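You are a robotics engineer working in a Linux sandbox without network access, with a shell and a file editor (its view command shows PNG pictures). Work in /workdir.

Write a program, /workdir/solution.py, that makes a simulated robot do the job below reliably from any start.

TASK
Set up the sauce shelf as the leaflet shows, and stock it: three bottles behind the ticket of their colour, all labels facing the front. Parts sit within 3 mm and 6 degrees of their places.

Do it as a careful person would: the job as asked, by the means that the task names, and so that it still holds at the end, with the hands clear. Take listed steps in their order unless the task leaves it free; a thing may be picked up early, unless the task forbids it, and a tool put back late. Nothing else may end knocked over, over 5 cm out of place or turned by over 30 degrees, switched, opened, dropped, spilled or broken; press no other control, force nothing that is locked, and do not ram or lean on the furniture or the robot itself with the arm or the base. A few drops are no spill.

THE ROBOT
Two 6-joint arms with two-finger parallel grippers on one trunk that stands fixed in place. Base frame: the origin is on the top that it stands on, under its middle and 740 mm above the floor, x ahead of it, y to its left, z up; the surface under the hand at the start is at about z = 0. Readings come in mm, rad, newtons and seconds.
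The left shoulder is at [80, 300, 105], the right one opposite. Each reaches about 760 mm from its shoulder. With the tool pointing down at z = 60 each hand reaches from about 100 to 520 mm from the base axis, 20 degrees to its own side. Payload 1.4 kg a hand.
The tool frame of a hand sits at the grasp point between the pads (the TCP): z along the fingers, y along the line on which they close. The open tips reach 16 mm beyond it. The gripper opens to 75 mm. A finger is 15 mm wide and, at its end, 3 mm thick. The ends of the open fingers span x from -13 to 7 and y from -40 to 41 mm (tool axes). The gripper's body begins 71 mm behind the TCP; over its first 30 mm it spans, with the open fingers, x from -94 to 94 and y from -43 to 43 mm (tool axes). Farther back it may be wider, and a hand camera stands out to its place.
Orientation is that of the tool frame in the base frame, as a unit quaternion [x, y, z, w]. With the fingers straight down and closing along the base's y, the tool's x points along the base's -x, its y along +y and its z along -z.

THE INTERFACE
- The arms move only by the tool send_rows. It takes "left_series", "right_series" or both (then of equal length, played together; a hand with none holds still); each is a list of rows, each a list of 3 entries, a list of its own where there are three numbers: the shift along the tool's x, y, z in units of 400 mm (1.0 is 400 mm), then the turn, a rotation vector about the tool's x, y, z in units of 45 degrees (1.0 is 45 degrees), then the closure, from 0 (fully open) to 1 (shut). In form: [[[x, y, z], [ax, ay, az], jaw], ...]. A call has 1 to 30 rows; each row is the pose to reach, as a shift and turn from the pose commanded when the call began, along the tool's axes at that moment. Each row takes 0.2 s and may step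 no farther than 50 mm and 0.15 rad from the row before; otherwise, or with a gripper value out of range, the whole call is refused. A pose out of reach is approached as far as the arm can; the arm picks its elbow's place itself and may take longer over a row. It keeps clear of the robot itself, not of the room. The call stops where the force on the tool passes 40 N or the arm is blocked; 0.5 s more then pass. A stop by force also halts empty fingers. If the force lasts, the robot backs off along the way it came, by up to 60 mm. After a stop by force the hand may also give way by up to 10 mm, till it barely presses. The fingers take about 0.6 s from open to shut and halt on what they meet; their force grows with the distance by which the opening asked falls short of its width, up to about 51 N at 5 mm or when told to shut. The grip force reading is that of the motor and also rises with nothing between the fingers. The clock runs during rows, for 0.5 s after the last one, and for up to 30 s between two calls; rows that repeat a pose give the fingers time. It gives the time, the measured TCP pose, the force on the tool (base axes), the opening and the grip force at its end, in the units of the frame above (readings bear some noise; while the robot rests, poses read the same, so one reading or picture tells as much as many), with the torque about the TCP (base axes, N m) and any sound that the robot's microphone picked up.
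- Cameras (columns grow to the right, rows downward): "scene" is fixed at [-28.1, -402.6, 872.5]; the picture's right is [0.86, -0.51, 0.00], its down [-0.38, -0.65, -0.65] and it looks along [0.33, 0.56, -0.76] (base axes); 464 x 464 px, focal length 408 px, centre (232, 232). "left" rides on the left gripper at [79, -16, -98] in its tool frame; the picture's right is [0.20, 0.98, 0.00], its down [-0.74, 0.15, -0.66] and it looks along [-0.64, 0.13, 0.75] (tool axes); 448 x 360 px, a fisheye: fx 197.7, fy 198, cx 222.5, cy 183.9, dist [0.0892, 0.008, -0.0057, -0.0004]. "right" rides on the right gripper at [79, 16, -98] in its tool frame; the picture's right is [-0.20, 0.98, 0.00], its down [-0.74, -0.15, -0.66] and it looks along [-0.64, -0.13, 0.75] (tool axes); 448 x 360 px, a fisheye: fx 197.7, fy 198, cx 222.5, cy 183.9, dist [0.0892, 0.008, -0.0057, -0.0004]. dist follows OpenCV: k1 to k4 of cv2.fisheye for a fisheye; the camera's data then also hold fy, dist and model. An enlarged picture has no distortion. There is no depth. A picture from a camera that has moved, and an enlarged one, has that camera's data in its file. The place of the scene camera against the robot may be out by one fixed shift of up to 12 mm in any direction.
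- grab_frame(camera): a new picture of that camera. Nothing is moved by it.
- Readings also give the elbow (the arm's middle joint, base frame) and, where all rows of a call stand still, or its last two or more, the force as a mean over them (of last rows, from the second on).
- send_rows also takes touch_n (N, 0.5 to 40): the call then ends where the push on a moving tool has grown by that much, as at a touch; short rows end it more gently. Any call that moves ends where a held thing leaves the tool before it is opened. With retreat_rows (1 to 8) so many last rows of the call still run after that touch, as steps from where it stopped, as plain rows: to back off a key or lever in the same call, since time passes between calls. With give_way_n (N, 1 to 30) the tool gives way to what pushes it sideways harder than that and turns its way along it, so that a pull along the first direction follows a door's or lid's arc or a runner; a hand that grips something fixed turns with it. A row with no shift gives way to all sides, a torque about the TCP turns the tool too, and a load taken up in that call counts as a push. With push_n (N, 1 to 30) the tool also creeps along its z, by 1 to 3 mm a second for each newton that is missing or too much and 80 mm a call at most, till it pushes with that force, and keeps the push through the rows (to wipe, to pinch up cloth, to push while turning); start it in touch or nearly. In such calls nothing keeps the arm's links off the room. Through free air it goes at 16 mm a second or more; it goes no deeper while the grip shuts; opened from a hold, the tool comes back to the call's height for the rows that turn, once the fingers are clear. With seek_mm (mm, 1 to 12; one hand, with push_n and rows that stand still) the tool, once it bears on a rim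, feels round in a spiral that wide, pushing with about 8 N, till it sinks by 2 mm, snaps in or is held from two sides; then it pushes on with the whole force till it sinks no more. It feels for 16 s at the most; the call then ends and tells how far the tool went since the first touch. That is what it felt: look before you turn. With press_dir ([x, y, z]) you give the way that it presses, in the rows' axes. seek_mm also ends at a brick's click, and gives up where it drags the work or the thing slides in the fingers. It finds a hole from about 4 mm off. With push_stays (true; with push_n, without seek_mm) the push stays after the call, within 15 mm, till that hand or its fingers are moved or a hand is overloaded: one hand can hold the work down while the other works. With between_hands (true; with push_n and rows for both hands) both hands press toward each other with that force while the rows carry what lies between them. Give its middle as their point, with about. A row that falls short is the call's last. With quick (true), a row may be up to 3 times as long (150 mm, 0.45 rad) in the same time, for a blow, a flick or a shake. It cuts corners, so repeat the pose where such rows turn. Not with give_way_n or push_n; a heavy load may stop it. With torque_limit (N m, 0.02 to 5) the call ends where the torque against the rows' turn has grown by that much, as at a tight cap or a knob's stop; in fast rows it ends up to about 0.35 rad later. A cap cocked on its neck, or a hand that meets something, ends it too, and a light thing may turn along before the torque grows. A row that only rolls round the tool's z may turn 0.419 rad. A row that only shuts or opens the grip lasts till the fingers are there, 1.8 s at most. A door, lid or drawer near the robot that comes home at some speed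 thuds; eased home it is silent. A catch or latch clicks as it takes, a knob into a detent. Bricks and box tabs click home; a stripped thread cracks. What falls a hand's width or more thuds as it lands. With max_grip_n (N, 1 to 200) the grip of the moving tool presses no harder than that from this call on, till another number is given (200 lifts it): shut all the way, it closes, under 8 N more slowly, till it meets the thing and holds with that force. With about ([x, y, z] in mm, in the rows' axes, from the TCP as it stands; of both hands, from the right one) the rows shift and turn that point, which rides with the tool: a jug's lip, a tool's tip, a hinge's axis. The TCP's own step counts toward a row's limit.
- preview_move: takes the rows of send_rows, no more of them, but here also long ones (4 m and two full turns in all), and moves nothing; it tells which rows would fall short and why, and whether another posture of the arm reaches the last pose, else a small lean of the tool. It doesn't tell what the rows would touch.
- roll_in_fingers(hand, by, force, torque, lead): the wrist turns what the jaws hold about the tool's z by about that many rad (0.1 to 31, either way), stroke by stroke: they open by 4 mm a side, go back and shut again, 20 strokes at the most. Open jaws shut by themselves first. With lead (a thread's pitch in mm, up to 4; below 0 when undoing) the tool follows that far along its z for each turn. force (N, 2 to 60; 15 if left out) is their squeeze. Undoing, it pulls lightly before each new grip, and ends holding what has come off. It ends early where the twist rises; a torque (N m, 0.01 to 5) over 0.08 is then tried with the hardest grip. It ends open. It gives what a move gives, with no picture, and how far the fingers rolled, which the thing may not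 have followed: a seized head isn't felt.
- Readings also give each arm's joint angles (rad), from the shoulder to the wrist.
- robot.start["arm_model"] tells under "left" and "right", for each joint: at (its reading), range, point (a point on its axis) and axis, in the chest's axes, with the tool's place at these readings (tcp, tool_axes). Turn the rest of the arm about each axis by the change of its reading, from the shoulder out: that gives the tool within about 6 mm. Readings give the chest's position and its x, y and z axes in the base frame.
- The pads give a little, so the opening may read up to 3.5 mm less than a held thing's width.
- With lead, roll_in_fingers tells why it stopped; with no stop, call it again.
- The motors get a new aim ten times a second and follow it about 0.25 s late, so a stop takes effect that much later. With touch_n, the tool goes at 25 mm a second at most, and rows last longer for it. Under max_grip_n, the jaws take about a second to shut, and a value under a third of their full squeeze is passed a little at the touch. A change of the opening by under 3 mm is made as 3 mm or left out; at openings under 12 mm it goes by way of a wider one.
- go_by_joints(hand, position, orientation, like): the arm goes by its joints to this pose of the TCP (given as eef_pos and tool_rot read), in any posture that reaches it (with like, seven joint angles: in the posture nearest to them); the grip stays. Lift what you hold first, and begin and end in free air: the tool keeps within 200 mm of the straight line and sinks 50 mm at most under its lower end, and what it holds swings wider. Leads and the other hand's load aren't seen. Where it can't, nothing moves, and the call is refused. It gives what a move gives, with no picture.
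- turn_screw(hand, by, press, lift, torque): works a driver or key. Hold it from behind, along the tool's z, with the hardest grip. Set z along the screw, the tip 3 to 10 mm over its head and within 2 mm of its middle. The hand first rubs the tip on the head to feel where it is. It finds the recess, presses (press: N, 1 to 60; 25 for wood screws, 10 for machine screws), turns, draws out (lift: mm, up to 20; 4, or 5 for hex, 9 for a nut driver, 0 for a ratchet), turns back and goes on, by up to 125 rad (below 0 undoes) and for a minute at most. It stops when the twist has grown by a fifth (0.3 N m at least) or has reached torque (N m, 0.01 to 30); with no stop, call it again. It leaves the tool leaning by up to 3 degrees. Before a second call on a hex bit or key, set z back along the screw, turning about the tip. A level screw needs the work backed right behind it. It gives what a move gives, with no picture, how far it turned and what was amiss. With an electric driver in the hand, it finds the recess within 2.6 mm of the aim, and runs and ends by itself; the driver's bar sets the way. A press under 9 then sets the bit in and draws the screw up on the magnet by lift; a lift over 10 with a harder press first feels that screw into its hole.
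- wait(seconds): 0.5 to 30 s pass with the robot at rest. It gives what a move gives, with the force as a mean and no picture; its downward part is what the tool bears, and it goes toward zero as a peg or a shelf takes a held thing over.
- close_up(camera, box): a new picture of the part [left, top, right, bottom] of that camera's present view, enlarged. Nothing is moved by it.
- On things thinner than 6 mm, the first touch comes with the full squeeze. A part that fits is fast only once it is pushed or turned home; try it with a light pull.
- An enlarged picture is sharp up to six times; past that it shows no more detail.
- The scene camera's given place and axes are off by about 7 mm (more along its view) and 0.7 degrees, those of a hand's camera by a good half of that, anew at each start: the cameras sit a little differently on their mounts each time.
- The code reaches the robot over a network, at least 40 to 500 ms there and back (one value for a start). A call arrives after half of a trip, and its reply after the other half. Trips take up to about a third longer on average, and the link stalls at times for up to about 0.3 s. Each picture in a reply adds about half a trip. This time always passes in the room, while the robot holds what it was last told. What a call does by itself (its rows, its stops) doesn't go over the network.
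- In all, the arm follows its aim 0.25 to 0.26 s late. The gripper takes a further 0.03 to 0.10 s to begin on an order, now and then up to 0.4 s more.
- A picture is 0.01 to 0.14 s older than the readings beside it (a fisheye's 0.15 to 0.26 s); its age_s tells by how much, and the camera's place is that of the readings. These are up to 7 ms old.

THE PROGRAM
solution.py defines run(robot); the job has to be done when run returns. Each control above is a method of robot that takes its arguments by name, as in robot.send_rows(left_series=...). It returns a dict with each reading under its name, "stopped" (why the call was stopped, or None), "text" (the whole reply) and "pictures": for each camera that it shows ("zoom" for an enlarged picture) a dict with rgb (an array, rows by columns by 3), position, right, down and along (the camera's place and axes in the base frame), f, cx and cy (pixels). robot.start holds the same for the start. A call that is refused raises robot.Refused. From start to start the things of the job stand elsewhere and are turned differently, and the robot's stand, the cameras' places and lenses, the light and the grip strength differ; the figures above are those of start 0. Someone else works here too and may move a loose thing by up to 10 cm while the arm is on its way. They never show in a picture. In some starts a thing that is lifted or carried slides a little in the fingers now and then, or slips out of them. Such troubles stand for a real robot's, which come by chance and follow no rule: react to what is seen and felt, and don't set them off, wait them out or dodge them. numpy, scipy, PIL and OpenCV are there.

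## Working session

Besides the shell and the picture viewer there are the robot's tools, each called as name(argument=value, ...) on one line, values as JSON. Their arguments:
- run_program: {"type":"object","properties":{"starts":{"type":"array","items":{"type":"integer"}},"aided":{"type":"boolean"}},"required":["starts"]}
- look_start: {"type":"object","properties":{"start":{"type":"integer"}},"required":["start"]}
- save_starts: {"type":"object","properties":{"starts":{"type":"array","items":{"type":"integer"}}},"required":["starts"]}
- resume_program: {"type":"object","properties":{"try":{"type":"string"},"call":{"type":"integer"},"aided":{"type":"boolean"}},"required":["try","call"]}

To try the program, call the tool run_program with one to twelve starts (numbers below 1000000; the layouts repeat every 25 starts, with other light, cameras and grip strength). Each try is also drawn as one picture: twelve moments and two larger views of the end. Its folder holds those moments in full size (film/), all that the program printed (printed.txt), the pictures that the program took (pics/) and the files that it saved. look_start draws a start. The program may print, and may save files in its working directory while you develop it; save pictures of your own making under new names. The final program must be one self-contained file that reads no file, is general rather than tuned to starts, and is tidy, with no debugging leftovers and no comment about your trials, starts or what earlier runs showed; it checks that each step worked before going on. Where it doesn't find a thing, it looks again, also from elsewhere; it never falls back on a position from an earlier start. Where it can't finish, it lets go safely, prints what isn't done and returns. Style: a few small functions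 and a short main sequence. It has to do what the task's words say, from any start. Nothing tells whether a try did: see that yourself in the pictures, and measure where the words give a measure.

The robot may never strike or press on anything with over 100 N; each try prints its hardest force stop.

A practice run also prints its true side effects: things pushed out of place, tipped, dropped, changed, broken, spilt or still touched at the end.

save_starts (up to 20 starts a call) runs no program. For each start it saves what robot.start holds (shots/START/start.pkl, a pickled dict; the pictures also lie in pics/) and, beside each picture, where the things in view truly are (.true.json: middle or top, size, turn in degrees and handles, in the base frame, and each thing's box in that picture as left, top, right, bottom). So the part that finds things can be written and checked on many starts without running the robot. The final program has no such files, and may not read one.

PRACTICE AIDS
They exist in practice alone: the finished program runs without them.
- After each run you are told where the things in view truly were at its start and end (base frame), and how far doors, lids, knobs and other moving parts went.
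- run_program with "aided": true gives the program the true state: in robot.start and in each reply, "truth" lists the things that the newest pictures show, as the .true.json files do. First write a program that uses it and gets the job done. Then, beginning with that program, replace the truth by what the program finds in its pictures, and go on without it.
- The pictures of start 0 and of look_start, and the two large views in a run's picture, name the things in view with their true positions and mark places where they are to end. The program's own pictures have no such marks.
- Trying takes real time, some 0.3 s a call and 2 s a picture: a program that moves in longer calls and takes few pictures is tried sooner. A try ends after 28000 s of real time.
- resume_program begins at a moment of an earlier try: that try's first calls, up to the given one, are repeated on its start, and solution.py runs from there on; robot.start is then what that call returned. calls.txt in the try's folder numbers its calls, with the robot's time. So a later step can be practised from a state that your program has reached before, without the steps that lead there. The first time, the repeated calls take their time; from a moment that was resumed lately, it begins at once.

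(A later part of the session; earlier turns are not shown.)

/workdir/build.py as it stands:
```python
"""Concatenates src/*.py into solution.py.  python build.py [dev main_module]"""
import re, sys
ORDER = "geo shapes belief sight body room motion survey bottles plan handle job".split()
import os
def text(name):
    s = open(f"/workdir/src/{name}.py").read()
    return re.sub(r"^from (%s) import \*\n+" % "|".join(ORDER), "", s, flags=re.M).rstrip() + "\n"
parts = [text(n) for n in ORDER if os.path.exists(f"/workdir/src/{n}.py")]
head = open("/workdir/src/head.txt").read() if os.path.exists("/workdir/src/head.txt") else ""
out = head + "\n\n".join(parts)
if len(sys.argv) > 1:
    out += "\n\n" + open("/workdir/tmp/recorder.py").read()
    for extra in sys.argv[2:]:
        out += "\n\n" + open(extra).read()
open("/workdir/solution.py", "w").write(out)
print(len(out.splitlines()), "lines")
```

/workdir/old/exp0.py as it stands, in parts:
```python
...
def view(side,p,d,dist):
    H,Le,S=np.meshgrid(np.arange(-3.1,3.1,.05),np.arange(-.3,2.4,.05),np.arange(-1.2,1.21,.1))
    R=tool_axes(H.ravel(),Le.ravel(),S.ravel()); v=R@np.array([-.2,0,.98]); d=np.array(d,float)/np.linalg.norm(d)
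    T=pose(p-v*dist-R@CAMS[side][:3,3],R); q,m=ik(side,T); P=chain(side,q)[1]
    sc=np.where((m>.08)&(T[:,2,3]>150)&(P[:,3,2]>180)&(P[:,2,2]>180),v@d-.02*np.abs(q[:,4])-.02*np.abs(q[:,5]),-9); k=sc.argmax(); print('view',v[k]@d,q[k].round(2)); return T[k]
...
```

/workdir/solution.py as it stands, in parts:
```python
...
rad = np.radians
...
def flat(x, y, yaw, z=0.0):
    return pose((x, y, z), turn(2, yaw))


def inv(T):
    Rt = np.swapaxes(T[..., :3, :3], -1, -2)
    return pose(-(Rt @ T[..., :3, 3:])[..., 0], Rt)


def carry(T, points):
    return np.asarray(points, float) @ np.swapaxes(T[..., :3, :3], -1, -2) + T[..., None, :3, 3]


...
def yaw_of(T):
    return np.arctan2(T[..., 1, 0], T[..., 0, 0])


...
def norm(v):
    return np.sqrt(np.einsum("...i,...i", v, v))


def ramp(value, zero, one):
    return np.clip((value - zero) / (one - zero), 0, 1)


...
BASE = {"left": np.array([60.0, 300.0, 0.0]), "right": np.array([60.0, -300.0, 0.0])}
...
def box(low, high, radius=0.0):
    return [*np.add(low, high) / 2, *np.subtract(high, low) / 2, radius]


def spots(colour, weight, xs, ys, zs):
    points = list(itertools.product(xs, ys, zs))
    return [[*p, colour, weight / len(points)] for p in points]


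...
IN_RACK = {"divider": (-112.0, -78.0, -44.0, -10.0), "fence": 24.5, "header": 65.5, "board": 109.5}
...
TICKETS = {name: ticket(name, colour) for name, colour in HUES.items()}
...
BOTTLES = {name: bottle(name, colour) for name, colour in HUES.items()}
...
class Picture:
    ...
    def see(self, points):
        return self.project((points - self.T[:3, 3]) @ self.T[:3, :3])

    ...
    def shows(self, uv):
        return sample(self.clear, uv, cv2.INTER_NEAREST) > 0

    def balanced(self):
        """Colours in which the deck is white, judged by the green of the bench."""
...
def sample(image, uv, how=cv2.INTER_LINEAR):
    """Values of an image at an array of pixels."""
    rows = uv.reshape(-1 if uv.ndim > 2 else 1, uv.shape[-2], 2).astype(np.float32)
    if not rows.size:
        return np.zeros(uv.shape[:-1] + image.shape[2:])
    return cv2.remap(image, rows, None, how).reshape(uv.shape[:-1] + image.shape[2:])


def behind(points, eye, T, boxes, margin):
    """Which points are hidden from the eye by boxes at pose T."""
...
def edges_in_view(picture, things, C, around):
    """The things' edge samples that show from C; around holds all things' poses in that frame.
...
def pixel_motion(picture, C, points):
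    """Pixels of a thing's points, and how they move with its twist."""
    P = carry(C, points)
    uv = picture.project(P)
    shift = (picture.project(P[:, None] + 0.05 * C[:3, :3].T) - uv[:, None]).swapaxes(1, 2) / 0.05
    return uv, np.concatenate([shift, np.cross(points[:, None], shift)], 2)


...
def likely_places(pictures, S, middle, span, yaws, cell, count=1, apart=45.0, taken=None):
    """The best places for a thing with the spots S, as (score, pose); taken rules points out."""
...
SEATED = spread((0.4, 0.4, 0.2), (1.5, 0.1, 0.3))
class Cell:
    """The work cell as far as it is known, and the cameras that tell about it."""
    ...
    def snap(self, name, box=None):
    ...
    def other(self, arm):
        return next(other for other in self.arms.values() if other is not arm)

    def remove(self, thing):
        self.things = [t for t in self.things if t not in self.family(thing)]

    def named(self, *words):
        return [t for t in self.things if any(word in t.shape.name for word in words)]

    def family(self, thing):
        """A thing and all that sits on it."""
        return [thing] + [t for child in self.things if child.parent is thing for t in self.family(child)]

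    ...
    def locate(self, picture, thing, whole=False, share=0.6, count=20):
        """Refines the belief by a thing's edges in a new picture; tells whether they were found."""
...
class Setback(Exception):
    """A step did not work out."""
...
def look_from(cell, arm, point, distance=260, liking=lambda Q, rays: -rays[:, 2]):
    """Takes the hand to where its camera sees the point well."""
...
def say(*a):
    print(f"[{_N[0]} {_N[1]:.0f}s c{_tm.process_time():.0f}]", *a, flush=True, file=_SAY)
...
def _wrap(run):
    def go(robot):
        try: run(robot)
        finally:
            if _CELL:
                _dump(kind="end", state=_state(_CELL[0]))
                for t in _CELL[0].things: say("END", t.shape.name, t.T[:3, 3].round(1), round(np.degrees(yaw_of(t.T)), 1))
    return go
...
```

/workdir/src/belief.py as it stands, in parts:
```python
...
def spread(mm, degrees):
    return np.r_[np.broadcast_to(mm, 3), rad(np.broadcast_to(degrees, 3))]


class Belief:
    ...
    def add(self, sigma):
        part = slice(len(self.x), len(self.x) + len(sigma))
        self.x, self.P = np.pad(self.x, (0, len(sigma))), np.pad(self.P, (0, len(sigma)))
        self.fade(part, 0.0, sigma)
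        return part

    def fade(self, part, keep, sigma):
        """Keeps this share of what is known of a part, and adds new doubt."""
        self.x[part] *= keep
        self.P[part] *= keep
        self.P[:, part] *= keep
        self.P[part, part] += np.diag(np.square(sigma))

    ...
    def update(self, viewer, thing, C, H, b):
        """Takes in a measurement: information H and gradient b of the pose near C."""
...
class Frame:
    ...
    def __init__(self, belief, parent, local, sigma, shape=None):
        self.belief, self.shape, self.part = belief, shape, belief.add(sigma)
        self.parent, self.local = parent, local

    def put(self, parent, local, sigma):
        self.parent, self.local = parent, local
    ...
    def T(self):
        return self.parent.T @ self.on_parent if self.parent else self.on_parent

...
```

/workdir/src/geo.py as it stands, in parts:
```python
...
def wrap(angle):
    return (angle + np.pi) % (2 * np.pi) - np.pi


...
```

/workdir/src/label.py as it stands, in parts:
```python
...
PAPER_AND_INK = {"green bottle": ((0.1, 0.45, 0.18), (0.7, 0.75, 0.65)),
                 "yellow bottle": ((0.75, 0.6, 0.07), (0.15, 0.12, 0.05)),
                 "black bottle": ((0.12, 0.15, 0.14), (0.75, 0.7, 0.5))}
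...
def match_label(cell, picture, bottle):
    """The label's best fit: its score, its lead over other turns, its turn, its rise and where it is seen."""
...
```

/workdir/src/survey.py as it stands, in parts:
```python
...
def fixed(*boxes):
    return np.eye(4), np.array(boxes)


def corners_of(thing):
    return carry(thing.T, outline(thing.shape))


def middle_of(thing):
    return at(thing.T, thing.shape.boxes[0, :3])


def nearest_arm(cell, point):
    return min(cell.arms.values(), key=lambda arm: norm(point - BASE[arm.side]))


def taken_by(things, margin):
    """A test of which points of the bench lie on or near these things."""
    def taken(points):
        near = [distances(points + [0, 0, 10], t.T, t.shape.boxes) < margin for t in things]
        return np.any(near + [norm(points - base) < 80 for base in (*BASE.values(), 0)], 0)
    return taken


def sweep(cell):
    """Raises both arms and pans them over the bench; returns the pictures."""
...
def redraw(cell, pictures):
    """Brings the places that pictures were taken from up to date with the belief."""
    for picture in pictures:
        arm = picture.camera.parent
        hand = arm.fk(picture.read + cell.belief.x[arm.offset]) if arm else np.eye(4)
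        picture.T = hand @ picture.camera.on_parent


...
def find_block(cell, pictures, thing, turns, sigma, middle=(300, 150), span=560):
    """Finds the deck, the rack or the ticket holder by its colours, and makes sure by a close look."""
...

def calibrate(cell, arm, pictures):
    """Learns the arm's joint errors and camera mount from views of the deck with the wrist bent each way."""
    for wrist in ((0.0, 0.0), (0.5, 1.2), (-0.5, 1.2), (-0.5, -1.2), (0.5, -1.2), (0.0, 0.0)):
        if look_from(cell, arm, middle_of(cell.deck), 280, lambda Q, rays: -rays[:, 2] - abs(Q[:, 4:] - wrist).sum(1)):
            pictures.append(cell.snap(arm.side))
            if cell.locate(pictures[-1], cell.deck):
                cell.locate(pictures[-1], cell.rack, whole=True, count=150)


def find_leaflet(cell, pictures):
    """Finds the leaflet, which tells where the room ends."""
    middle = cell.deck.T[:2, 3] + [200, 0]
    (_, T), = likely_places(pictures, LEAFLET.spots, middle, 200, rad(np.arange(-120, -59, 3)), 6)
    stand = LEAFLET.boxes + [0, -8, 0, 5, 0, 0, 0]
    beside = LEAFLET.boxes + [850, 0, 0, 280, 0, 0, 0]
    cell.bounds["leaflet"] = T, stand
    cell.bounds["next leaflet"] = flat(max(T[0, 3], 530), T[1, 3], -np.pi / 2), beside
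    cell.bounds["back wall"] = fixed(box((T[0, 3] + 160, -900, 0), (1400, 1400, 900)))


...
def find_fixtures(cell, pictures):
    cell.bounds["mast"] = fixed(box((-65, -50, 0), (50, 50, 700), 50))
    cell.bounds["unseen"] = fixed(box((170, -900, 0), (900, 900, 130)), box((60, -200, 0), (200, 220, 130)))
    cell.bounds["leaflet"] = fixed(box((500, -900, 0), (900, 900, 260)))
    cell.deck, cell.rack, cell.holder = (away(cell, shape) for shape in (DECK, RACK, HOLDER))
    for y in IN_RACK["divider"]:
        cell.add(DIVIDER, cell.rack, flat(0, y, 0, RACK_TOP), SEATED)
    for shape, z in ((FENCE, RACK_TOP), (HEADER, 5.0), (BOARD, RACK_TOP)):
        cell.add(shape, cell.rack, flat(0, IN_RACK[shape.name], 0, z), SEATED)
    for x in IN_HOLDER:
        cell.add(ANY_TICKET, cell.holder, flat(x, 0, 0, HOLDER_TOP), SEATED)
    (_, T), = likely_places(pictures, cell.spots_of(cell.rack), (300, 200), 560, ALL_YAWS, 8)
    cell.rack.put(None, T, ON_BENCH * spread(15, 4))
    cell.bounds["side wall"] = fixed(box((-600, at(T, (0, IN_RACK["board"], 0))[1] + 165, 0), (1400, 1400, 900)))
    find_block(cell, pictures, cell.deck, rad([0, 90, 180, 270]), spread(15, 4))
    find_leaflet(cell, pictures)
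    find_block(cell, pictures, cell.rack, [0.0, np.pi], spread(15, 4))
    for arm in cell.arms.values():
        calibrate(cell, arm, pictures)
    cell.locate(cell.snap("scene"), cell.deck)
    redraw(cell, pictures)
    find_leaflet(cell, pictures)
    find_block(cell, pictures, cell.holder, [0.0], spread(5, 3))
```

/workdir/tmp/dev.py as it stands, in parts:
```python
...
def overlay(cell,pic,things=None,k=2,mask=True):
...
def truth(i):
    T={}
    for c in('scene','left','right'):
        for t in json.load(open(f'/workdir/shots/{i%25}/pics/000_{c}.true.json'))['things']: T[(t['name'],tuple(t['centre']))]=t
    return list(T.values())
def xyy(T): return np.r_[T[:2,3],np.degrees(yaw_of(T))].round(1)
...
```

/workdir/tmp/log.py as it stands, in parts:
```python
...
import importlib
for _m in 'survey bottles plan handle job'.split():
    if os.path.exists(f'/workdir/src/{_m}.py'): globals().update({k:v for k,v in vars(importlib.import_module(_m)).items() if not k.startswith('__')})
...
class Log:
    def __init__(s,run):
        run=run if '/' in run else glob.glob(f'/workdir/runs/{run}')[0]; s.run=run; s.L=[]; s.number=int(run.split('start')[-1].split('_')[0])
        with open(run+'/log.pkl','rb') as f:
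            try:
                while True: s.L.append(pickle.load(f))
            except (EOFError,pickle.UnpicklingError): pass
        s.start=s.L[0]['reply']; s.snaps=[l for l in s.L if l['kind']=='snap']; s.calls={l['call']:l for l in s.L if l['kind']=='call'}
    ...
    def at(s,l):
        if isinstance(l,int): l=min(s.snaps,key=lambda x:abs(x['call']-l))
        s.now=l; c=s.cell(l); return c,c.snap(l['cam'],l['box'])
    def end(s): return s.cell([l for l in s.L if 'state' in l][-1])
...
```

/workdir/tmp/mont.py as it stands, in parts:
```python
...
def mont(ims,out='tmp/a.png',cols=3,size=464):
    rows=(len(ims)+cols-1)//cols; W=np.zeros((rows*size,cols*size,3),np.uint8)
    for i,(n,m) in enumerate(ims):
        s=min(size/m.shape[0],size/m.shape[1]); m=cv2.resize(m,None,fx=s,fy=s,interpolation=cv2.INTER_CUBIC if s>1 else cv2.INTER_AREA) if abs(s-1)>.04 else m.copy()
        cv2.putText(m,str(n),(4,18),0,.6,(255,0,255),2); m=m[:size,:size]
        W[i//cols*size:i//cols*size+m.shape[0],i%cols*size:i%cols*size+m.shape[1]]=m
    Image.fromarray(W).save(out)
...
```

```bash
cd /workdir
sed -i 's/body room motion survey bottles plan/body label room motion survey plan/' build.py && sed -i "s/'survey bottles plan handle job'/'survey plan handle job'/" tmp/log.py && sed -i '1s/from body import/from label import/' src/room.py && cat >> src/label.py <<'E'


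def read_label(cell, picture, bottle):
    """Learns from a picture which way a bottle's label faces; tells whether it could be read."""
    score, lead, turned, rise, middle = match_label(cell, picture, bottle)
    if score < 0.58 or lead < 0.03:
        return False
    if abs(turned) > rad(5) or not bottle.labelled:
        cell.belief.fade(bottle.part, 1.0, [0, 0, 0, 0, 0, 3.0])
    C = inv(picture.T) @ bottle.T @ flat(0, 0, turned, rise)
    J = pixel_motion(picture, C, carry(flat(0, 0, -turned), [middle]))[1][0]
    J /= 0.6 * norm(J[:, :3]).mean()
    cell.belief.update(picture.camera, bottle, C, J.T @ J, np.zeros(6))
    picture.T, bottle.labelled = picture.camera.T, True
    return True
E
python - <<'E'
s=open('/workdir/src/belief.py').read()
s=s.replace('''        self.parent, self.local = parent, local

    def put''','''        self.parent, self.local, self.labelled = parent, local, False

    def put''')
open('/workdir/src/belief.py','w').write(s)
s=open('/workdir/src/survey.py').read()
s=s.replace('''return np.any(near + [norm(points - base) < 80 for base in (*BASE.values(), 0)], 0)''','''return np.any(near + [norm(points - base) < 80 for base in BASE.values()] + [points[:, 0] < 70], 0)''')
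a=s.index('def calibrate('); b=s.index('def find_leaflet(')
s=s[:a]+'''def calibrate(cell, arm, pictures, things):
    """Learns the arm's joint errors and camera mount from views of the deck with the wrist bent each way."""
    for wrist in ((0.0, 0.0), (0.5, 1.2), (-0.5, 1.2), (-0.5, -1.2), (0.5, -1.2), (0.0, 0.0)):
        if look_from(cell, arm, middle_of(cell.deck), 280, lambda Q, rays: -rays[:, 2] - abs(Q[:, 4:] - wrist).sum(1)):
            pictures.append(cell.snap(arm.side))
            for thing in things:
                cell.locate(pictures[-1], thing, whole=True, count=100)


'''+s[b:]
a=s.index('    cell.bounds["side wall"]')
s=s[:a]+'''    cell.bounds["side wall"] = fixed(box((-600, at(T, (0, IN_RACK["board"], 0))[1] + 165, 0), (1400, 1400, 900)))
    cell.bounds["rack"] = T, np.array([box((-110, 95, 0), (110, 125, 185))])
    find_block(cell, pictures, cell.deck, rad([0, 90, 180, 270]), spread(15, 4))
    find_leaflet(cell, pictures)
    calibrate(cell, cell.arms["left"], pictures, [cell.deck])
    redraw(cell, pictures)
    find_block(cell, pictures, cell.rack, [0.0, np.pi], spread(10, 3))
    del cell.bounds["rack"]
    calibrate(cell, cell.arms["right"], pictures, [cell.deck, cell.rack])
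    cell.locate(cell.snap("scene"), cell.deck)
    redraw(cell, pictures)
    find_leaflet(cell, pictures)
    find_block(cell, pictures, cell.holder, [0.0], spread(6, 3))


def inspect(cell, picture, thing, whole=False):
    """Looks at a thing in a picture and then enlarged; returns the enlarged one if it is there."""
    cell.locate(picture, thing, whole)
    zoom = cell.zoom(picture, np.vstack([corners_of(t) for t in (cell.family(thing) if whole else [thing])]))
    if not cell.locate(zoom, thing, whole):
        return None
    if thing.shape.name in PAPER_AND_INK:
        read_label(cell, zoom, thing)
    return zoom


def colour_at(picture, thing, points):
    """Whether a thing is green, yellow or black at these points."""
    r, g, b = np.median(sample(picture.balanced(), picture.see(carry(thing.T, points))), 0) + 0.03
    return "yellow" if b < 0.6 * min(r, g) else "green" if r < 0.72 * g else "black"


def read_tickets(cell, pictures):
    """Finds out each ticket's colour, and turns its frame so that the print is on its front."""
    arm, across = nearest_arm(cell, middle_of(cell.holder)), cell.holder.T[:3, 1]
    band, face = TICKETS["green"].spots[:, :3], np.array(spots(0, 1, (-18, -10, -4, 6, 18), [0], (6, 14, 20)))[:, :3]
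    for side in np.array([1, 1, -1, 1]) * np.sign(across[0]):
        if not look_from(cell, arm, middle_of(cell.holder), 240, lambda Q, rays: 2 * side * rays @ across):
            continue
        pictures.append(cell.snap(arm.side))
        zoom, tickets = inspect(cell, pictures[-1], cell.holder, whole=True), cell.named("ticket")
        names = [colour_at(zoom, ticket, band) for ticket in tickets] if zoom else []
        if set(names) == set(TICKETS):
            for ticket, name in zip(tickets, names):
                colours = sample(zoom.balanced(), zoom.see(carry(ticket.T, face)))
                printed = np.ptp(np.percentile(np.log(colours[:, 2] / colours[:, 1].clip(0.02) + 0.1), (15, 85))) > 0.5
                turned = printed == (at(inv(ticket.T), zoom.T[:3, 3])[1] > 0)
                ticket.shape = TICKETS[name]
                ticket.put(cell.holder, ticket.local @ flat(0, 0, np.pi * turned), SEATED)
            return
    raise Setback("the tickets could not be told apart")


def in_sight(cell, point, eyes, thing):
    """From which of the eyes the other things leave a point of a thing in view."""
    others = [t for t in cell.things if t is not thing and norm(t.T[:2, 3] - point[:2]) < 260]
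    return ~np.any([behind(eyes, point, t.T, t.shape.boxes, 5.0) for t in others] + [eyes[:, 2] < 0], 0)


def confirm_bottle(cell, picture, bottle):
    """Keeps a bottle that may be there if a close look shows its cap, else forgets it."""
    zoom = inspect(cell, picture, bottle)
    twice = any(norm(other.T[:2, 3] - bottle.T[:2, 3]) < 40 for other in cell.named("bottle") if other is not bottle)
    if zoom and not twice:
        bottle.shape = BOTTLES[colour_at(zoom, bottle, BOTTLES["green"].spots[:9, :3])]
    else:
        cell.remove(bottle)


def find_bottles(cell, pictures):
    """Looks for the bottles that are missing, by their caps."""
    y, ruled_out = cell.deck.T[1, 3], []
    for aim in ((300, y - 180), (330, y - 330), (480, y - 280)):
        arm = nearest_arm(cell, np.r_[aim, 0] - [0, 60, 0])
        if look_from(cell, arm, (*aim, 100), 230):
            pictures.append(cell.snap(arm.side))
    for attempt in range(4):
        redraw(cell, pictures)
        taken, maybe = taken_by([t for t in cell.things if t.parent is None] + ruled_out, 20), []
        for shape in BOTTLES.values():
            missing = 3 - len(cell.named(shape.name))
            places = likely_places(pictures, shape.spots, (380, y - 150), 420, [0.0], 3, missing, 45, taken) if missing > 0 else []
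            maybe += [cell.add(shape, None, T, spread((5, 5, 0), 0)) for _, T in places]
        if not maybe:
            return
        while maybe:
            point = at(max(maybe, key=lambda b: b.T[1, 3]).T, (0, 0, 90))
            arm = nearest_arm(cell, point - [0, 80, 0])
            look_from(cell, arm, point, 220, lambda Q, rays: rays[:, 0] - 3 * abs(rays[:, 2] + 0.75))
            pictures.append(cell.snap(arm.side))
            for bottle in [b for b in maybe if norm(b.T[:2, 3] - point[:2]) < 1 or well_seen(cell, pictures[-1], b)]:
                maybe.remove(bottle)
                confirm_bottle(cell, pictures[-1], bottle)
            ruled_out += [b for b in [bottle] if b not in cell.things and attempt]


def well_seen(cell, picture, bottle):
    around = {t: inv(bottle.T) @ t.T for t in cell.things}
    C = inv(picture.T) @ bottle.T
    return norm(at(C, (0, 0, 110))) < 300 and len(edges_in_view(picture, [bottle], C, around)) > 50


def map_clutter(cell, pictures):
    """Marks what stands on the bench besides the known things, in place of the cover over all of it."""
    grid = np.stack(np.meshgrid(np.arange(85, 700, 10.0), np.arange(-595, 780, 10.0), [0.0], indexing="ij"), -1)[:, :, 0]
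    points, views, bare = grid.reshape(-1, 3), 0.0, 0.0
    for picture in pictures:
        eye, uv = picture.T[:3, 3], picture.see(points)
        seen = picture.shows(uv) * ramp(eye[2] / norm(eye - points), 0.35, 0.9)
        for thing in cell.things:
            seen[seen > 0] *= ~behind(points[seen > 0], eye, thing.T, thing.shape.boxes, 8.0)
        r, g, b = np.moveaxis(np.log(sample(picture.balanced(), uv) + 0.02), -1, 0)
        views, bare = views + seen, bare + seen * (r - g < -0.08) * (r - g > -0.48) * (b - g < -0.04) * (b - g > -0.35)
    known = taken_by([t for t in cell.things if t.parent is None], 18)(points)
    return grid, views, bare, known
'''
open('/workdir/src/survey.py','w').write(s)
E
cat > tmp/m1.py <<'E'
def run(robot):
    cell = Cell(robot)
    pictures = sweep(cell)
    find_fixtures(cell, pictures)
    say("leaflet", cell.bounds["leaflet"][0][:2, 3], np.degrees(yaw_of(cell.bounds["leaflet"][0])))
    read_tickets(cell, pictures)
    find_bottles(cell, pictures)
    say("labelled", [(b.shape.name[0], b.labelled) for b in cell.named("bottle")])
run = _wrap(run)
E
python build.py dev tmp/m1.py && python -c "import ast;ast.parse(open('solution.py').read())" && python -m pyflakes solution.py 2>/dev/null | head
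```

```text
1449 lines
```

run_program(starts=[0,1,5,6,7,14,22,23], aided=true)

```text
start 0: the program ran to its end; ended at 249 s after 117 calls; force stops 0; side effects: none; picture: runs/017_start0/film.png
truly, at the start (base frame, mm): shelf deck middle [288.0, 204.0, 18.0], turned -94.0 degrees; lane divider middle [387.0, 381.0, 48.0], turned 7.0 degrees; lane divider middle [382.0, 414.0, 48.0], turned 7.0 degrees; lane divider middle [378.0, 448.0, 48.0], turned 7.0 degrees; lane divider middle [373.0, 482.0, 48.0], turned 7.0 degrees; front fence middle [369.0, 516.0, 45.0], turned 7.0 degrees; back board middle [358.0, 601.0, 94.0], turned 7.0 degrees; header sign middle [364.0, 557.0, 30.0], turned 7.0 degrees; price ticket middle [186.0, -116.0, 30.0], turned -60.0 degrees; mild sauce bottle middle [305.0, -75.0, 59.0], turned -55.0 degrees; mild sauce bottle middle [452.0, 94.0, 59.0], turned -144.0 degrees; mild sauce bottle middle [607.0, -103.0, 59.0], turned -105.0 degrees; price ticket middle [108.0, 19.0, 30.0], turned -60.0 degrees; medium sauce bottle middle [305.0, -174.0, 59.0], turned -146.0 degrees; medium sauce bottle middle [392.0, -12.0, 59.0], turned -13.0 degrees; medium sauce bottle middle [469.0, 7.0, 59.0], turned -160.0 degrees
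truly, at the end (base frame, mm): shelf deck middle [288.0, 204.0, 18.0], turned -94.0 degrees; lane divider middle [387.0, 381.0, 48.0], turned 7.0 degrees; lane divider middle [382.0, 414.0, 48.0], turned 7.0 degrees; lane divider middle [378.0, 448.0, 48.0], turned 7.0 degrees; lane divider middle [373.0, 482.0, 48.0], turned 7.0 degrees; front fence middle [369.0, 516.0, 45.0], turned 7.0 degrees; back board middle [358.0, 601.0, 94.0], turned 7.0 degrees; header sign middle [364.0, 557.0, 30.0], turned 7.0 degrees; price ticket middle [186.0, -116.0, 30.0], turned -60.0 degrees; mild sauce bottle middle [305.0, -75.0, 59.0], turned -55.0 degrees; mild sauce bottle middle [452.0, 94.0, 59.0], turned -144.0 degrees; mild sauce bottle middle [607.0, -103.0, 59.0], turned -105.0 degrees; price ticket middle [108.0, 19.0, 30.0], turned -60.0 degrees; medium sauce bottle middle [305.0, -174.0, 59.0], turned -146.0 degrees; medium sauce bottle middle [392.0, -12.0, 59.0], turned -13.0 degrees; medium sauce bottle middle [469.0, 7.0, 59.0], turned -160.0 degrees

start 1: the program ran to its end; ended at 192 s after 98 calls; force stops 0; side effects: none; picture: runs/017_start1/film.png
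truly, at the start (base frame, mm): shelf deck middle [286.0, 188.0, 18.0], turned -80.0 degrees; lane divider middle [315.0, 391.0, 48.0], turned -7.0 degrees; lane divider middle [319.0, 424.0, 48.0], turned -7.0 degrees; lane divider middle [323.0, 458.0, 48.0], turned -7.0 degrees; lane divider middle [327.0, 492.0, 48.0], turned -7.0 degrees; front fence middle [331.0, 527.0, 45.0], turned -7.0 degrees; back board middle [342.0, 611.0, 94.0], turned -7.0 degrees; header sign middle [336.0, 567.0, 30.0], turned -7.0 degrees; price ticket middle [164.0, -159.0, 30.0], turned -111.0 degrees; mild sauce bottle middle [305.0, -75.0, 59.0], turned -55.0 degrees; mild sauce bottle middle [387.0, 7.0, 59.0], turned -140.0 degrees; mild sauce bottle middle [571.0, -140.0, 59.0], turned -47.0 degrees; price ticket middle [221.0, -13.0, 30.0], turned -111.0 degrees; medium sauce bottle middle [296.0, -164.0, 59.0], turned -116.0 degrees; medium sauce bottle middle [387.0, -75.0, 59.0], turned -30.0 degrees; medium sauce bottle middle [469.0, 7.0, 59.0], turned -160.0 degrees
truly, at the end (base frame, mm): shelf deck middle [286.0, 188.0, 18.0], turned -80.0 degrees; lane divider middle [315.0, 391.0, 48.0], turned -7.0 degrees; lane divider middle [319.0, 424.0, 48.0], turned -7.0 degrees; lane divider middle [323.0, 458.0, 48.0], turned -7.0 degrees; lane divider middle [327.0, 492.0, 48.0], turned -7.0 degrees; front fence middle [331.0, 527.0, 45.0], turned -7.0 degrees; back board middle [342.0, 611.0, 94.0], turned -7.0 degrees; header sign middle [336.0, 567.0, 30.0], turned -7.0 degrees; price ticket middle [164.0, -159.0, 30.0], turned -111.0 degrees; mild sauce bottle middle [305.0, -75.0, 59.0], turned -55.0 degrees; mild sauce bottle middle [387.0, 7.0, 59.0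], turned -140.0 degrees; mild sauce bottle middle [571.0, -140.0, 59.0], turned -47.0 degrees; price ticket middle [221.0, -13.0, 30.0], turned -111.0 degrees; medium sauce bottle middle [296.0, -164.0, 59.0], turned -116.0 degrees; medium sauce bottle middle [387.0, -75.0, 59.0], turned -30.0 degrees; medium sauce bottle middle [469.0, 7.0, 59.0], turned -160.0 degrees

start 5: the program ran to its end; ended at 158 s after 87 calls; force stops 0; side effects: none; picture: runs/017_start5/film.png
truly, at the start (base frame, mm): shelf deck middle [383.0, 190.0, 18.0], turned 75.0 degrees; lane divider middle [229.0, 372.0, 48.0], turned 6.0 degrees; lane divider middle [225.0, 405.0, 48.0], turned 6.0 degrees; lane divider middle [222.0, 439.0, 48.0], turned 6.0 degrees; lane divider middle [219.0, 473.0, 48.0], turned 6.0 degrees; front fence middle [215.0, 508.0, 45.0], turned 6.0 degrees; back board middle [207.0, 593.0, 94.0], turned 6.0 degrees; header sign middle [211.0, 549.0, 30.0], turned 6.0 degrees; price ticket middle [115.0, -40.0, 30.0], turned -109.0 degrees; mild sauce bottle middle [305.0, -75.0, 59.0], turned -55.0 degrees; mild sauce bottle middle [387.0, 7.0, 59.0], turned -140.0 degrees; mild sauce bottle middle [511.0, -164.0, 59.0], turned -48.0 degrees; price ticket middle [167.0, 107.0, 30.0], turned -109.0 degrees; medium sauce bottle middle [307.0, -190.0, 59.0], turned 0.0 degrees; medium sauce bottle middle [387.0, -75.0, 59.0], turned -30.0 degrees; medium sauce bottle middle [469.0, 7.0, 59.0], turned -160.0 degrees
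truly, at the end (base frame, mm): shelf deck middle [383.0, 190.0, 18.0], turned 75.0 degrees; lane divider middle [229.0, 372.0, 48.0], turned 6.0 degrees; lane divider middle [225.0, 405.0, 48.0], turned 6.0 degrees; lane divider middle [222.0, 439.0, 48.0], turned 6.0 degrees; lane divider middle [219.0, 473.0, 48.0], turned 6.0 degrees; front fence middle [215.0, 508.0, 45.0], turned 6.0 degrees; back board middle [207.0, 593.0, 94.0], turned 6.0 degrees; header sign middle [211.0, 549.0, 30.0], turned 6.0 degrees; price ticket middle [115.0, -40.0, 30.0], turned -109.0 degrees; mild sauce bottle middle [305.0, -75.0, 59.0], turned -55.0 degrees; mild sauce bottle middle [387.0, 7.0, 59.0], turned -140.0 degrees; mild sauce bottle middle [511.0, -164.0, 59.0], turned -48.0 degrees; price ticket middle [167.0, 107.0, 30.0], turned -109.0 degrees; medium sauce bottle middle [307.0, -190.0, 59.0], turned 0.0 degrees; medium sauce bottle middle [387.0, -75.0, 59.0], turned -30.0 degrees; medium sauce bottle middle [469.0, 7.0, 59.0], turned -160.0 degrees

start 6: the program ran to its end; ended at 176 s after 88 calls; force stops 0; side effects: none; picture: runs/017_start6/film.png
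truly, at the start (base frame, mm): shelf deck middle [309.0, 206.0, 18.0], turned -173.0 degrees; lane divider middle [365.0, 355.0, 48.0], turned -1.0 degrees; lane divider middle [365.0, 389.0, 48.0], turned -1.0 degrees; lane divider middle [366.0, 423.0, 48.0], turned -1.0 degrees; lane divider middle [367.0, 457.0, 48.0], turned -1.0 degrees; front fence middle [367.0, 492.0, 45.0], turned -1.0 degrees; back board middle [369.0, 577.0, 94.0], turned -1.0 degrees; header sign middle [368.0, 533.0, 30.0], turned -1.0 degrees; price ticket middle [174.0, -151.0, 30.0], turned -82.0 degrees; mild sauce bottle middle [299.0, -75.0, 59.0], turned -60.0 degrees; mild sauce bottle middle [387.0, 7.0, 59.0], turned -140.0 degrees; mild sauce bottle middle [567.0, -120.0, 59.0], turned -97.0 degrees; price ticket middle [152.0, 3.0, 30.0], turned -82.0 degrees; medium sauce bottle middle [311.0, -162.0, 59.0], turned -102.0 degrees; medium sauce bottle middle [387.0, -75.0, 59.0], turned -30.0 degrees; medium sauce bottle middle [469.0, 7.0, 59.0], turned -160.0 degrees
truly, at the end (base frame, mm): shelf deck middle [309.0, 206.0, 18.0], turned -173.0 degrees; lane divider middle [365.0, 355.0, 48.0], turned -1.0 degrees; lane divider middle [365.0, 389.0, 48.0], turned -1.0 degrees; lane divider middle [366.0, 423.0, 48.0], turned -1.0 degrees; lane divider middle [367.0, 457.0, 48.0], turned -1.0 degrees; front fence middle [367.0, 492.0, 45.0], turned -1.0 degrees; back board middle [369.0, 577.0, 94.0], turned -1.0 degrees; header sign middle [368.0, 533.0, 30.0], turned -1.0 degrees; price ticket middle [174.0, -151.0, 30.0], turned -82.0 degrees; mild sauce bottle middle [299.0, -75.0, 59.0], turned -60.0 degrees; mild sauce bottle middle [387.0, 7.0, 59.0], turned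 -140.0 degrees; mild sauce bottle middle [567.0, -120.0, 59.0], turned -97.0 degrees; price ticket middle [152.0, 3.0, 30.0], turned -82.0 degrees; medium sauce bottle middle [311.0, -162.0, 59.0], turned -102.0 degrees; medium sauce bottle middle [387.0, -75.0, 59.0], turned -30.0 degrees; medium sauce bottle middle [469.0, 7.0, 59.0], turned -160.0 degrees

start 7: the program ran to its end; ended at 212 s after 103 calls; force stops 0; side effects: none; picture: runs/017_start7/film.png
truly, at the start (base frame, mm): shelf deck middle [358.0, 380.0, 18.0], turned -90.0 degrees; lane divider middle [229.0, 532.0, 48.0], turned 5.0 degrees; lane divider middle [226.0, 566.0, 48.0], turned 5.0 degrees; lane divider middle [224.0, 600.0, 48.0], turned 5.0 degrees; lane divider middle [221.0, 634.0, 48.0], turned 5.0 degrees; front fence middle [218.0, 669.0, 45.0], turned 5.0 degrees; back board middle [211.0, 754.0, 94.0], turned 5.0 degrees; header sign middle [215.0, 710.0, 30.0], turned 5.0 degrees; price ticket middle [111.0, 64.0, 30.0], turned -98.0 degrees; mild sauce bottle middle [305.0, 118.0, 59.0], turned -59.0 degrees; mild sauce bottle middle [387.0, 207.0, 59.0], turned -140.0 degrees; mild sauce bottle middle [472.0, 20.0, 59.0], turned -77.0 degrees; medium sauce bottle middle [306.0, 14.0, 59.0], turned -101.0 degrees; medium sauce bottle middle [390.0, 126.0, 59.0], turned -25.0 degrees; medium sauce bottle middle [486.0, 201.0, 59.0], turned -168.0 degrees; price ticket middle [122.0, 142.0, 30.0], turned -98.0 degrees
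truly, at the end (base frame, mm): shelf deck middle [358.0, 380.0, 18.0], turned -90.0 degrees; lane divider middle [229.0, 532.0, 48.0], turned 5.0 degrees; lane divider middle [226.0, 566.0, 48.0], turned 5.0 degrees; lane divider middle [224.0, 600.0, 48.0], turned 5.0 degrees; lane divider middle [221.0, 634.0, 48.0], turned 5.0 degrees; front fence middle [218.0, 669.0, 45.0], turned 5.0 degrees; back board middle [211.0, 754.0, 94.0], turned 5.0 degrees; header sign middle [215.0, 710.0, 30.0], turned 5.0 degrees; price ticket middle [111.0, 64.0, 30.0], turned -98.0 degrees; mild sauce bottle middle [305.0, 118.0, 59.0], turned -59.0 degrees; mild sauce bottle middle [387.0, 207.0, 59.0], turned -140.0 degrees; mild sauce bottle middle [472.0, 20.0, 59.0], turned -77.0 degrees; medium sauce bottle middle [306.0, 14.0, 59.0], turned -101.0 degrees; medium sauce bottle middle [390.0, 126.0, 59.0], turned -25.0 degrees; medium sauce bottle middle [486.0, 201.0, 59.0], turned -168.0 degrees; price ticket middle [122.0, 142.0, 30.0], turned -98.0 degrees

start 14: the program ran to its end; ended at 214 s after 109 calls; force stops 0; side effects: none; picture: runs/017_start14/film.png
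truly, at the start (base frame, mm): shelf deck middle [374.0, 282.0, 18.0], turned -3.0 degrees; lane divider middle [382.0, 468.0, 48.0], turned 16.0 degrees; lane divider middle [372.0, 500.0, 48.0], turned 16.0 degrees; lane divider middle [363.0, 533.0, 48.0], turned 16.0 degrees; lane divider middle [353.0, 566.0, 48.0], turned 16.0 degrees; front fence middle [343.0, 599.0, 45.0], turned 16.0 degrees; back board middle [319.0, 681.0, 94.0], turned 16.0 degrees; header sign middle [332.0, 639.0, 30.0], turned 16.0 degrees; price ticket middle [102.0, 63.0, 30.0], turned -103.0 degrees; mild sauce bottle middle [305.0, 25.0, 59.0], turned -55.0 degrees; mild sauce bottle middle [387.0, 107.0, 59.0], turned -140.0 degrees; mild sauce bottle middle [521.0, -68.0, 59.0], turned -107.0 degrees; price ticket middle [139.0, 215.0, 30.0], turned -103.0 degrees; medium sauce bottle middle [303.0, -91.0, 59.0], turned -107.0 degrees; medium sauce bottle middle [387.0, 25.0, 59.0], turned -30.0 degrees; medium sauce bottle middle [472.0, 114.0, 59.0], turned -162.0 degrees
truly, at the end (base frame, mm): shelf deck middle [374.0, 282.0, 18.0], turned -3.0 degrees; lane divider middle [382.0, 468.0, 48.0], turned 16.0 degrees; lane divider middle [372.0, 500.0, 48.0], turned 16.0 degrees; lane divider middle [363.0, 533.0, 48.0], turned 16.0 degrees; lane divider middle [353.0, 566.0, 48.0], turned 16.0 degrees; front fence middle [343.0, 599.0, 45.0], turned 16.0 degrees; back board middle [319.0, 681.0, 94.0], turned 16.0 degrees; header sign middle [332.0, 639.0, 30.0], turned 16.0 degrees; price ticket middle [102.0, 63.0, 30.0], turned -103.0 degrees; mild sauce bottle middle [305.0, 25.0, 59.0], turned -55.0 degrees; mild sauce bottle middle [387.0, 107.0, 59.0], turned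 -140.0 degrees; mild sauce bottle middle [521.0, -68.0, 59.0], turned -107.0 degrees; price ticket middle [139.0, 215.0, 30.0], turned -103.0 degrees; medium sauce bottle middle [303.0, -91.0, 59.0], turned -107.0 degrees; medium sauce bottle middle [387.0, 25.0, 59.0], turned -30.0 degrees; medium sauce bottle middle [472.0, 114.0, 59.0], turned -162.0 degrees

start 22: the program ran to its end; ended at 210 s after 106 calls; force stops 0; side effects: none; picture: runs/017_start22/film.png
truly, at the start (base frame, mm): shelf deck middle [279.0, 294.0, 18.0], turned 97.0 degrees; lane divider middle [191.0, 494.0, 48.0], turned -25.0 degrees; lane divider middle [206.0, 525.0, 48.0], turned -25.0 degrees; lane divider middle [220.0, 556.0, 48.0], turned -25.0 degrees; lane divider middle [234.0, 587.0, 48.0], turned -25.0 degrees; front fence middle [249.0, 619.0, 45.0], turned -25.0 degrees; back board middle [285.0, 696.0, 94.0], turned -25.0 degrees; header sign middle [266.0, 656.0, 30.0], turned -25.0 degrees; price ticket middle [213.0, -81.0, 30.0], turned -89.0 degrees; mild sauce bottle middle [305.0, 25.0, 59.0], turned -55.0 degrees; mild sauce bottle middle [466.0, 217.0, 59.0], turned -138.0 degrees; mild sauce bottle middle [492.0, -96.0, 59.0], turned -52.0 degrees; price ticket middle [210.0, 75.0, 30.0], turned -89.0 degrees; medium sauce bottle middle [298.0, -59.0, 59.0], turned -117.0 degrees; medium sauce bottle middle [389.0, 27.0, 59.0], turned -15.0 degrees; medium sauce bottle middle [464.0, 120.0, 59.0], turned -167.0 degrees
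truly, at the end (base frame, mm): shelf deck middle [279.0, 294.0, 18.0], turned 97.0 degrees; lane divider middle [191.0, 494.0, 48.0], turned -25.0 degrees; lane divider middle [206.0, 525.0, 48.0], turned -25.0 degrees; lane divider middle [220.0, 556.0, 48.0], turned -25.0 degrees; lane divider middle [234.0, 587.0, 48.0], turned -25.0 degrees; front fence middle [249.0, 619.0, 45.0], turned -25.0 degrees; back board middle [285.0, 696.0, 94.0], turned -25.0 degrees; header sign middle [266.0, 656.0, 30.0], turned -25.0 degrees; price ticket middle [213.0, -81.0, 30.0], turned -89.0 degrees; mild sauce bottle middle [305.0, 25.0, 59.0], turned -55.0 degrees; mild sauce bottle middle [466.0, 217.0, 59.0], turned -138.0 degrees; mild sauce bottle middle [492.0, -96.0, 59.0], turned -52.0 degrees; price ticket middle [210.0, 75.0, 30.0], turned -89.0 degrees; medium sauce bottle middle [298.0, -59.0, 59.0], turned -117.0 degrees; medium sauce bottle middle [389.0, 27.0, 59.0], turned -15.0 degrees; medium sauce bottle middle [464.0, 120.0, 59.0], turned -167.0 degrees

start 23: the program ran to its end; ended at 176 s after 95 calls; force stops 0; side effects: none; picture: runs/017_start23/film.png
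truly, at the start (base frame, mm): shelf deck middle [343.0, 202.0, 18.0], turned -11.0 degrees; lane divider middle [281.0, 403.0, 48.0], turned -14.0 degrees; lane divider middle [289.0, 436.0, 48.0], turned -14.0 degrees; lane divider middle [298.0, 469.0, 48.0], turned -14.0 degrees; lane divider middle [306.0, 502.0, 48.0], turned -14.0 degrees; front fence middle [314.0, 536.0, 45.0], turned -14.0 degrees; back board middle [334.0, 619.0, 94.0], turned -14.0 degrees; header sign middle [324.0, 576.0, 30.0], turned -14.0 degrees; price ticket middle [96.0, -98.0, 30.0], turned -108.0 degrees; mild sauce bottle middle [305.0, -75.0, 59.0], turned -55.0 degrees; mild sauce bottle middle [387.0, 7.0, 59.0], turned -140.0 degrees; mild sauce bottle middle [583.0, -63.0, 59.0], turned -70.0 degrees; price ticket middle [143.0, 51.0, 30.0], turned -108.0 degrees; medium sauce bottle middle [305.0, -157.0, 59.0], turned -115.0 degrees; medium sauce bottle middle [387.0, -75.0, 59.0], turned -30.0 degrees; medium sauce bottle middle [469.0, 7.0, 59.0], turned -160.0 degrees
truly, at the end (base frame, mm): shelf deck middle [343.0, 202.0, 18.0], turned -11.0 degrees; lane divider middle [281.0, 403.0, 48.0], turned -14.0 degrees; lane divider middle [289.0, 436.0, 48.0], turned -14.0 degrees; lane divider middle [298.0, 469.0, 48.0], turned -14.0 degrees; lane divider middle [306.0, 502.0, 48.0], turned -14.0 degrees; front fence middle [314.0, 536.0, 45.0], turned -14.0 degrees; back board middle [334.0, 619.0, 94.0], turned -14.0 degrees; header sign middle [324.0, 576.0, 30.0], turned -14.0 degrees; price ticket middle [96.0, -98.0, 30.0], turned -108.0 degrees; mild sauce bottle middle [305.0, -75.0, 59.0], turned -55.0 degrees; mild sauce bottle middle [387.0, 7.0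, 59.0], turned -140.0 degrees; mild sauce bottle middle [583.0, -63.0, 59.0], turned -70.0 degrees; price ticket middle [143.0, 51.0, 30.0], turned -108.0 degrees; medium sauce bottle middle [305.0, -157.0, 59.0], turned -115.0 degrees; medium sauce bottle middle [387.0, -75.0, 59.0], turned -30.0 degrees; medium sauce bottle middle [469.0, 7.0, 59.0], turned -160.0 degrees
```

```bash
cd /workdir/tmp && cat > s5.py <<'E'
from log import *
for r in sorted(glob.glob('/workdir/runs/'+sys.argv[1]+'_*')):
    G=Log(r); c=G.end(); T=truth(G.number)
    o=[]
    for b in c.named('bottle'):
        t=[t for t in T if 'bottle' in t['name'] and norm(np.array(t['centre'][:2])-b.T[:2,3])<20]
        o.append(b.shape.name[0]+('L' if b.labelled else '-')+(f"{norm(np.array(t[0]['centre'][:2])-b.T[:2,3]):.0f}/{np.degrees(wrap(yaw_of(b.T)-rad(t[0]['yaw']))):.0f}" if t else str(xyy(b.T).round().astype(int)).replace('  ',' ')))
    print(G.number,' '.join(o)); print('   ',[(t.shape.name[:3],int(xyy(t.T)[2])) for t in c.named('ticket')],'NO:',[l.split('locate')[1].split('[')[0].strip() for l in open(r+'/say.txt') if ' NO ' in l and 'bottle' in l])
E
python s5.py 017
```

```text
0 gL8/-0 gL10/1 gL8/1 y-7/13 bL[ 463 -101 -14] b-[ 380 -188  0] b-[300  2  0] b-[333 -48  0]
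    [('gre', -60), ('bla', -60), ('yel', -60)] NO: ['yellow bottle NO 54 0.58', 'yellow bottle NO 58 0.53', 'yellow bottle NO 59 0.57', 'yellow bottle NO 62 0.5', 'yellow bottle NO 62 0.17', 'yellow bottle NO 61 0.16', 'yellow bottle NO 62 0.27', 'yellow bottle NO 62 0.37', 'yellow bottle NO 54 0.44', 'yellow bottle NO 57 0.33', 'yellow bottle NO 47 0.6']
1 gL7/-2 gL6/0 g-7/55 yL8/1 yL7/0 b-[546 -49  0] bL[294 10 -41] bL[ 436 -158 -90]
    [('yel', -111), ('bla', -111), ('gre', -111)] NO: ['yellow bottle NO 58 0.45', 'yellow bottle NO 62 0.51', 'yellow bottle NO 62 0.48', 'yellow bottle NO 62 0.56', 'yellow bottle NO 62 0.18', 'yellow bottle NO 62 0.16']
14 gL3/1 gL5/0 g-3/55 y-9/30 yL5/3 bL[468 19 -15] bL[419 -84 -82] bL[207 178 -12] yL4/0
    [('yel', -103), ('bla', -103), ('gre', -103)] NO: ['yellow bottle NO 62 0.4']
22 gL9/1 gL8/1 gL8/2 yL9/0 y-8/117 b-[476 -7  0] b-[356 109  0] y-10/15 bL[ 396 -92 -104]
    [('gre', -88), ('bla', -88), ('yel', -88)] NO: ['yellow bottle NO 59 0.57', 'black bottle NO 62 0.51']
23 gL9/5 gL9/1 gL10/1 yL10/2 yL5/3 y-14/30 bL[ 490 -161 -136] bL[293 22 -46] b-[482 -70  0]
    [('yel', -107), ('bla', -107), ('gre', -107)] NO: ['yellow bottle NO 58 0.49', 'black bottle NO 62 0.52']
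5 gL5/-1 gL5/0 gL4/1 yL6/1 y-5/30 y-3/0 b-[480 -81  0] bL[ 422 -189 -86] bL[301  8 -44]
    [('gre', -109), ('bla', -109), ('yel', -109)] NO: []
6 gL3/-1 gL4/-0 g-7/97 yL6/0 yL6/-2 y-6/30 b-[ 481 -110  0] bL[301 34 -37] bL[ 392 -157 -86]
    [('yel', -81), ('bla', -81), ('gre', -81)] NO: []
7 gL5/2 gL6/2 gL6/-0 y-9/168 yL6/2 yL6/1 bL[499 117 -34] b-[300 207  0] bL[ 382  42 -102]
    [('gre', -98), ('bla', -98), ('yel', -98)] NO: []
```

```bash
cd /workdir/tmp && cat > s6.py <<'E'
from log import *
ims=[]
for run in sys.argv[1:]:
    G=Log(run)
    calls=[int(l[1:].split()[0]) for l in open(G.run+'/say.txt') if ' NO ' in l and 'bottle' in l]
    for n in calls[:6]:
        c,p=G.at(n); B=c.named('bottle')
        if G.now['box'] is None: continue
        b=min(B,key=lambda b:norm(p.see(at(b.T,(0,0,70))[None])[0]-224)); c.locate(p,b,share=0)
        ims.append((f'{G.number}:{n}',overlay(c,p,[b],k=1,mask=False)))
mont(ims[:8],'a.png',cols=4,size=400)
E
python s6.py 017_start0 017_start1 017_start14 017_start23; grep -n "bottle" ../runs/017_start0/say.txt | cut -c1-110 | head -60
```

```text
26:[77 168s c14]    locate green bottle ok 62 0.86 [9.9 0.9 0.4] [ 0.  -0.1  0. ]
27:[78 168s c14]    locate green bottle ok 62 0.88 [-0.5  0.8  1.1] [-0.  -0.2 -0. ]
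28:[78 168s c14]    locate yellow bottle ok 62 0.77 [ 7.5  5.4 -0. ] [-0.  -0.1  0.2]
29:[79 168s c14]    locate yellow bottle ok 62 0.94 [-0.5  0.5  0.4] [-0.1  0.   0.1]
30:[79 168s c14]    locate yellow bottle ok 57 0.82 [ 6.3  4.4 -0. ] [0.  0.  0.1]
31:[80 168s c14]    locate yellow bottle NO 54 0.58 [0. 0. 0.] [0. 0. 0.]
32:[80 168s c14]    locate black bottle ok 62 0.9 [ 1.2 -1.3  0. ] [-0. -0. -0.]
33:[81 168s c14]    locate black bottle ok 62 0.8 [-0.2  0.5  0.2] [0. 0. 0.]
34:[84 181s c15]    locate green bottle ok 62 0.69 [-1.4  2.4 -0.8] [-0.1  0.1  0.1]
35:[85 181s c15]    locate green bottle ok 62 0.78 [ 0.2 -0.2  0.4] [-0.1 -0.2 -0. ]
36:[85 181s c15]    locate yellow bottle ok 58 0.78 [-1.2  3.1 -0.2] [0.1 0.  0. ]
37:[86 181s c15]    locate yellow bottle NO 58 0.53 [-0.  0. -0.] [0. 0. 0.]
38:[88 186s c15]    locate green bottle ok 62 0.8 [ 7.  -6.1 -6.2] [-0.4  0.6 -0.2]
39:[89 186s c15]    locate green bottle ok 62 0.94 [ 0.1 -0.3  0.5] [-0.2 -0.1 -0.1]
40:[91 192s c15]    locate black bottle ok 59 0.78 [ 5.5  4.2 -2. ] [-0.2  0.2  0.1]
41:[92 192s c15]    locate black bottle ok 61 0.6 [ 0.3 -0.3  0.2] [-0.1 -0.2 -0.1]
42:[94 198s c16]    locate black bottle ok 62 0.8 [-0.2 -2.5 -4.7] [-0.2  0.7 -0.1]
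43:[95 198s c16]    locate black bottle ok 62 0.81 [-0.4  0.2  0.9] [ 0.1 -0.1  0. ]
44:[97 204s c17]    locate yellow bottle ok 58 0.76 [ 7.   3.7 -2. ] [-0.3  0.2  0. ]
45:[98 204s c17]    locate yellow bottle NO 59 0.57 [ 0. -0. -0.] [0. 0. 0.]
46:[100 208s c18]    locate yellow bottle ok 62 0.76 [-4.1 -1.   1.4] [-0.1 -0.4 -0. ]
47:[101 208s c18]    locate yellow bottle NO 62 0.5 [-0.  0.  0.] [0. 0. 0.]
48:[105 222s c19]    locate yellow bottle NO 62 0.17 [0. 0. 0.] [0. 0. 0.]
49:[106 222s c19]    locate yellow bottle NO 61 0.16 [0. 0. 0.] [0. 0. 0.]
50:[110 235s c19]    locate yellow bottle NO 62 0.27 [ 0.  0. -0.] [0. 0. 0.]
51:[111 235s c20]    locate yellow bottle NO 62 0.37 [ 0.  0. -0.] [0. 0. 0.]
52:[113 242s c22]    locate yellow bottle NO 54 0.44 [ 0. -0. -0.] [0. 0. 0.]
53:[114 242s c22]    locate yellow bottle NO 57 0.33 [ 0. -0. -0.] [0. 0. 0.]
54:[116 248s c22]    locate yellow bottle NO 47 0.6 [-0.  0. -0.] [0. 0. 0.]
55:[117 248s c22]    locate yellow bottle ok 39 0.61 [-5.6 17.3  1.8] [ 0.2 -0.2  0.3]
70:[117 248s c22] END green bottle [446.1  88.8   0. ] -144.5
71:[117 248s c22] END green bottle [296.1 -79.2   0. ] -53.8
72:[117 248s c22] END green bottle [ 600.1 -107.4    0. ] -103.9
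73:[117 248s c22] END yellow bottle [386.4 -16.9   0. ] 0.0
74:[117 248s c22] END black bottle [ 463.4 -101.3    0. ] -14.1
75:[117 248s c22] END black bottle [ 379.5 -187.9    0. ] 0.0
76:[117 248s c22] END black bottle [299.7   2.3   0. ] 0.0
77:[117 248s c22] END black bottle [332.7 -48.3   0. ] 0.0
```

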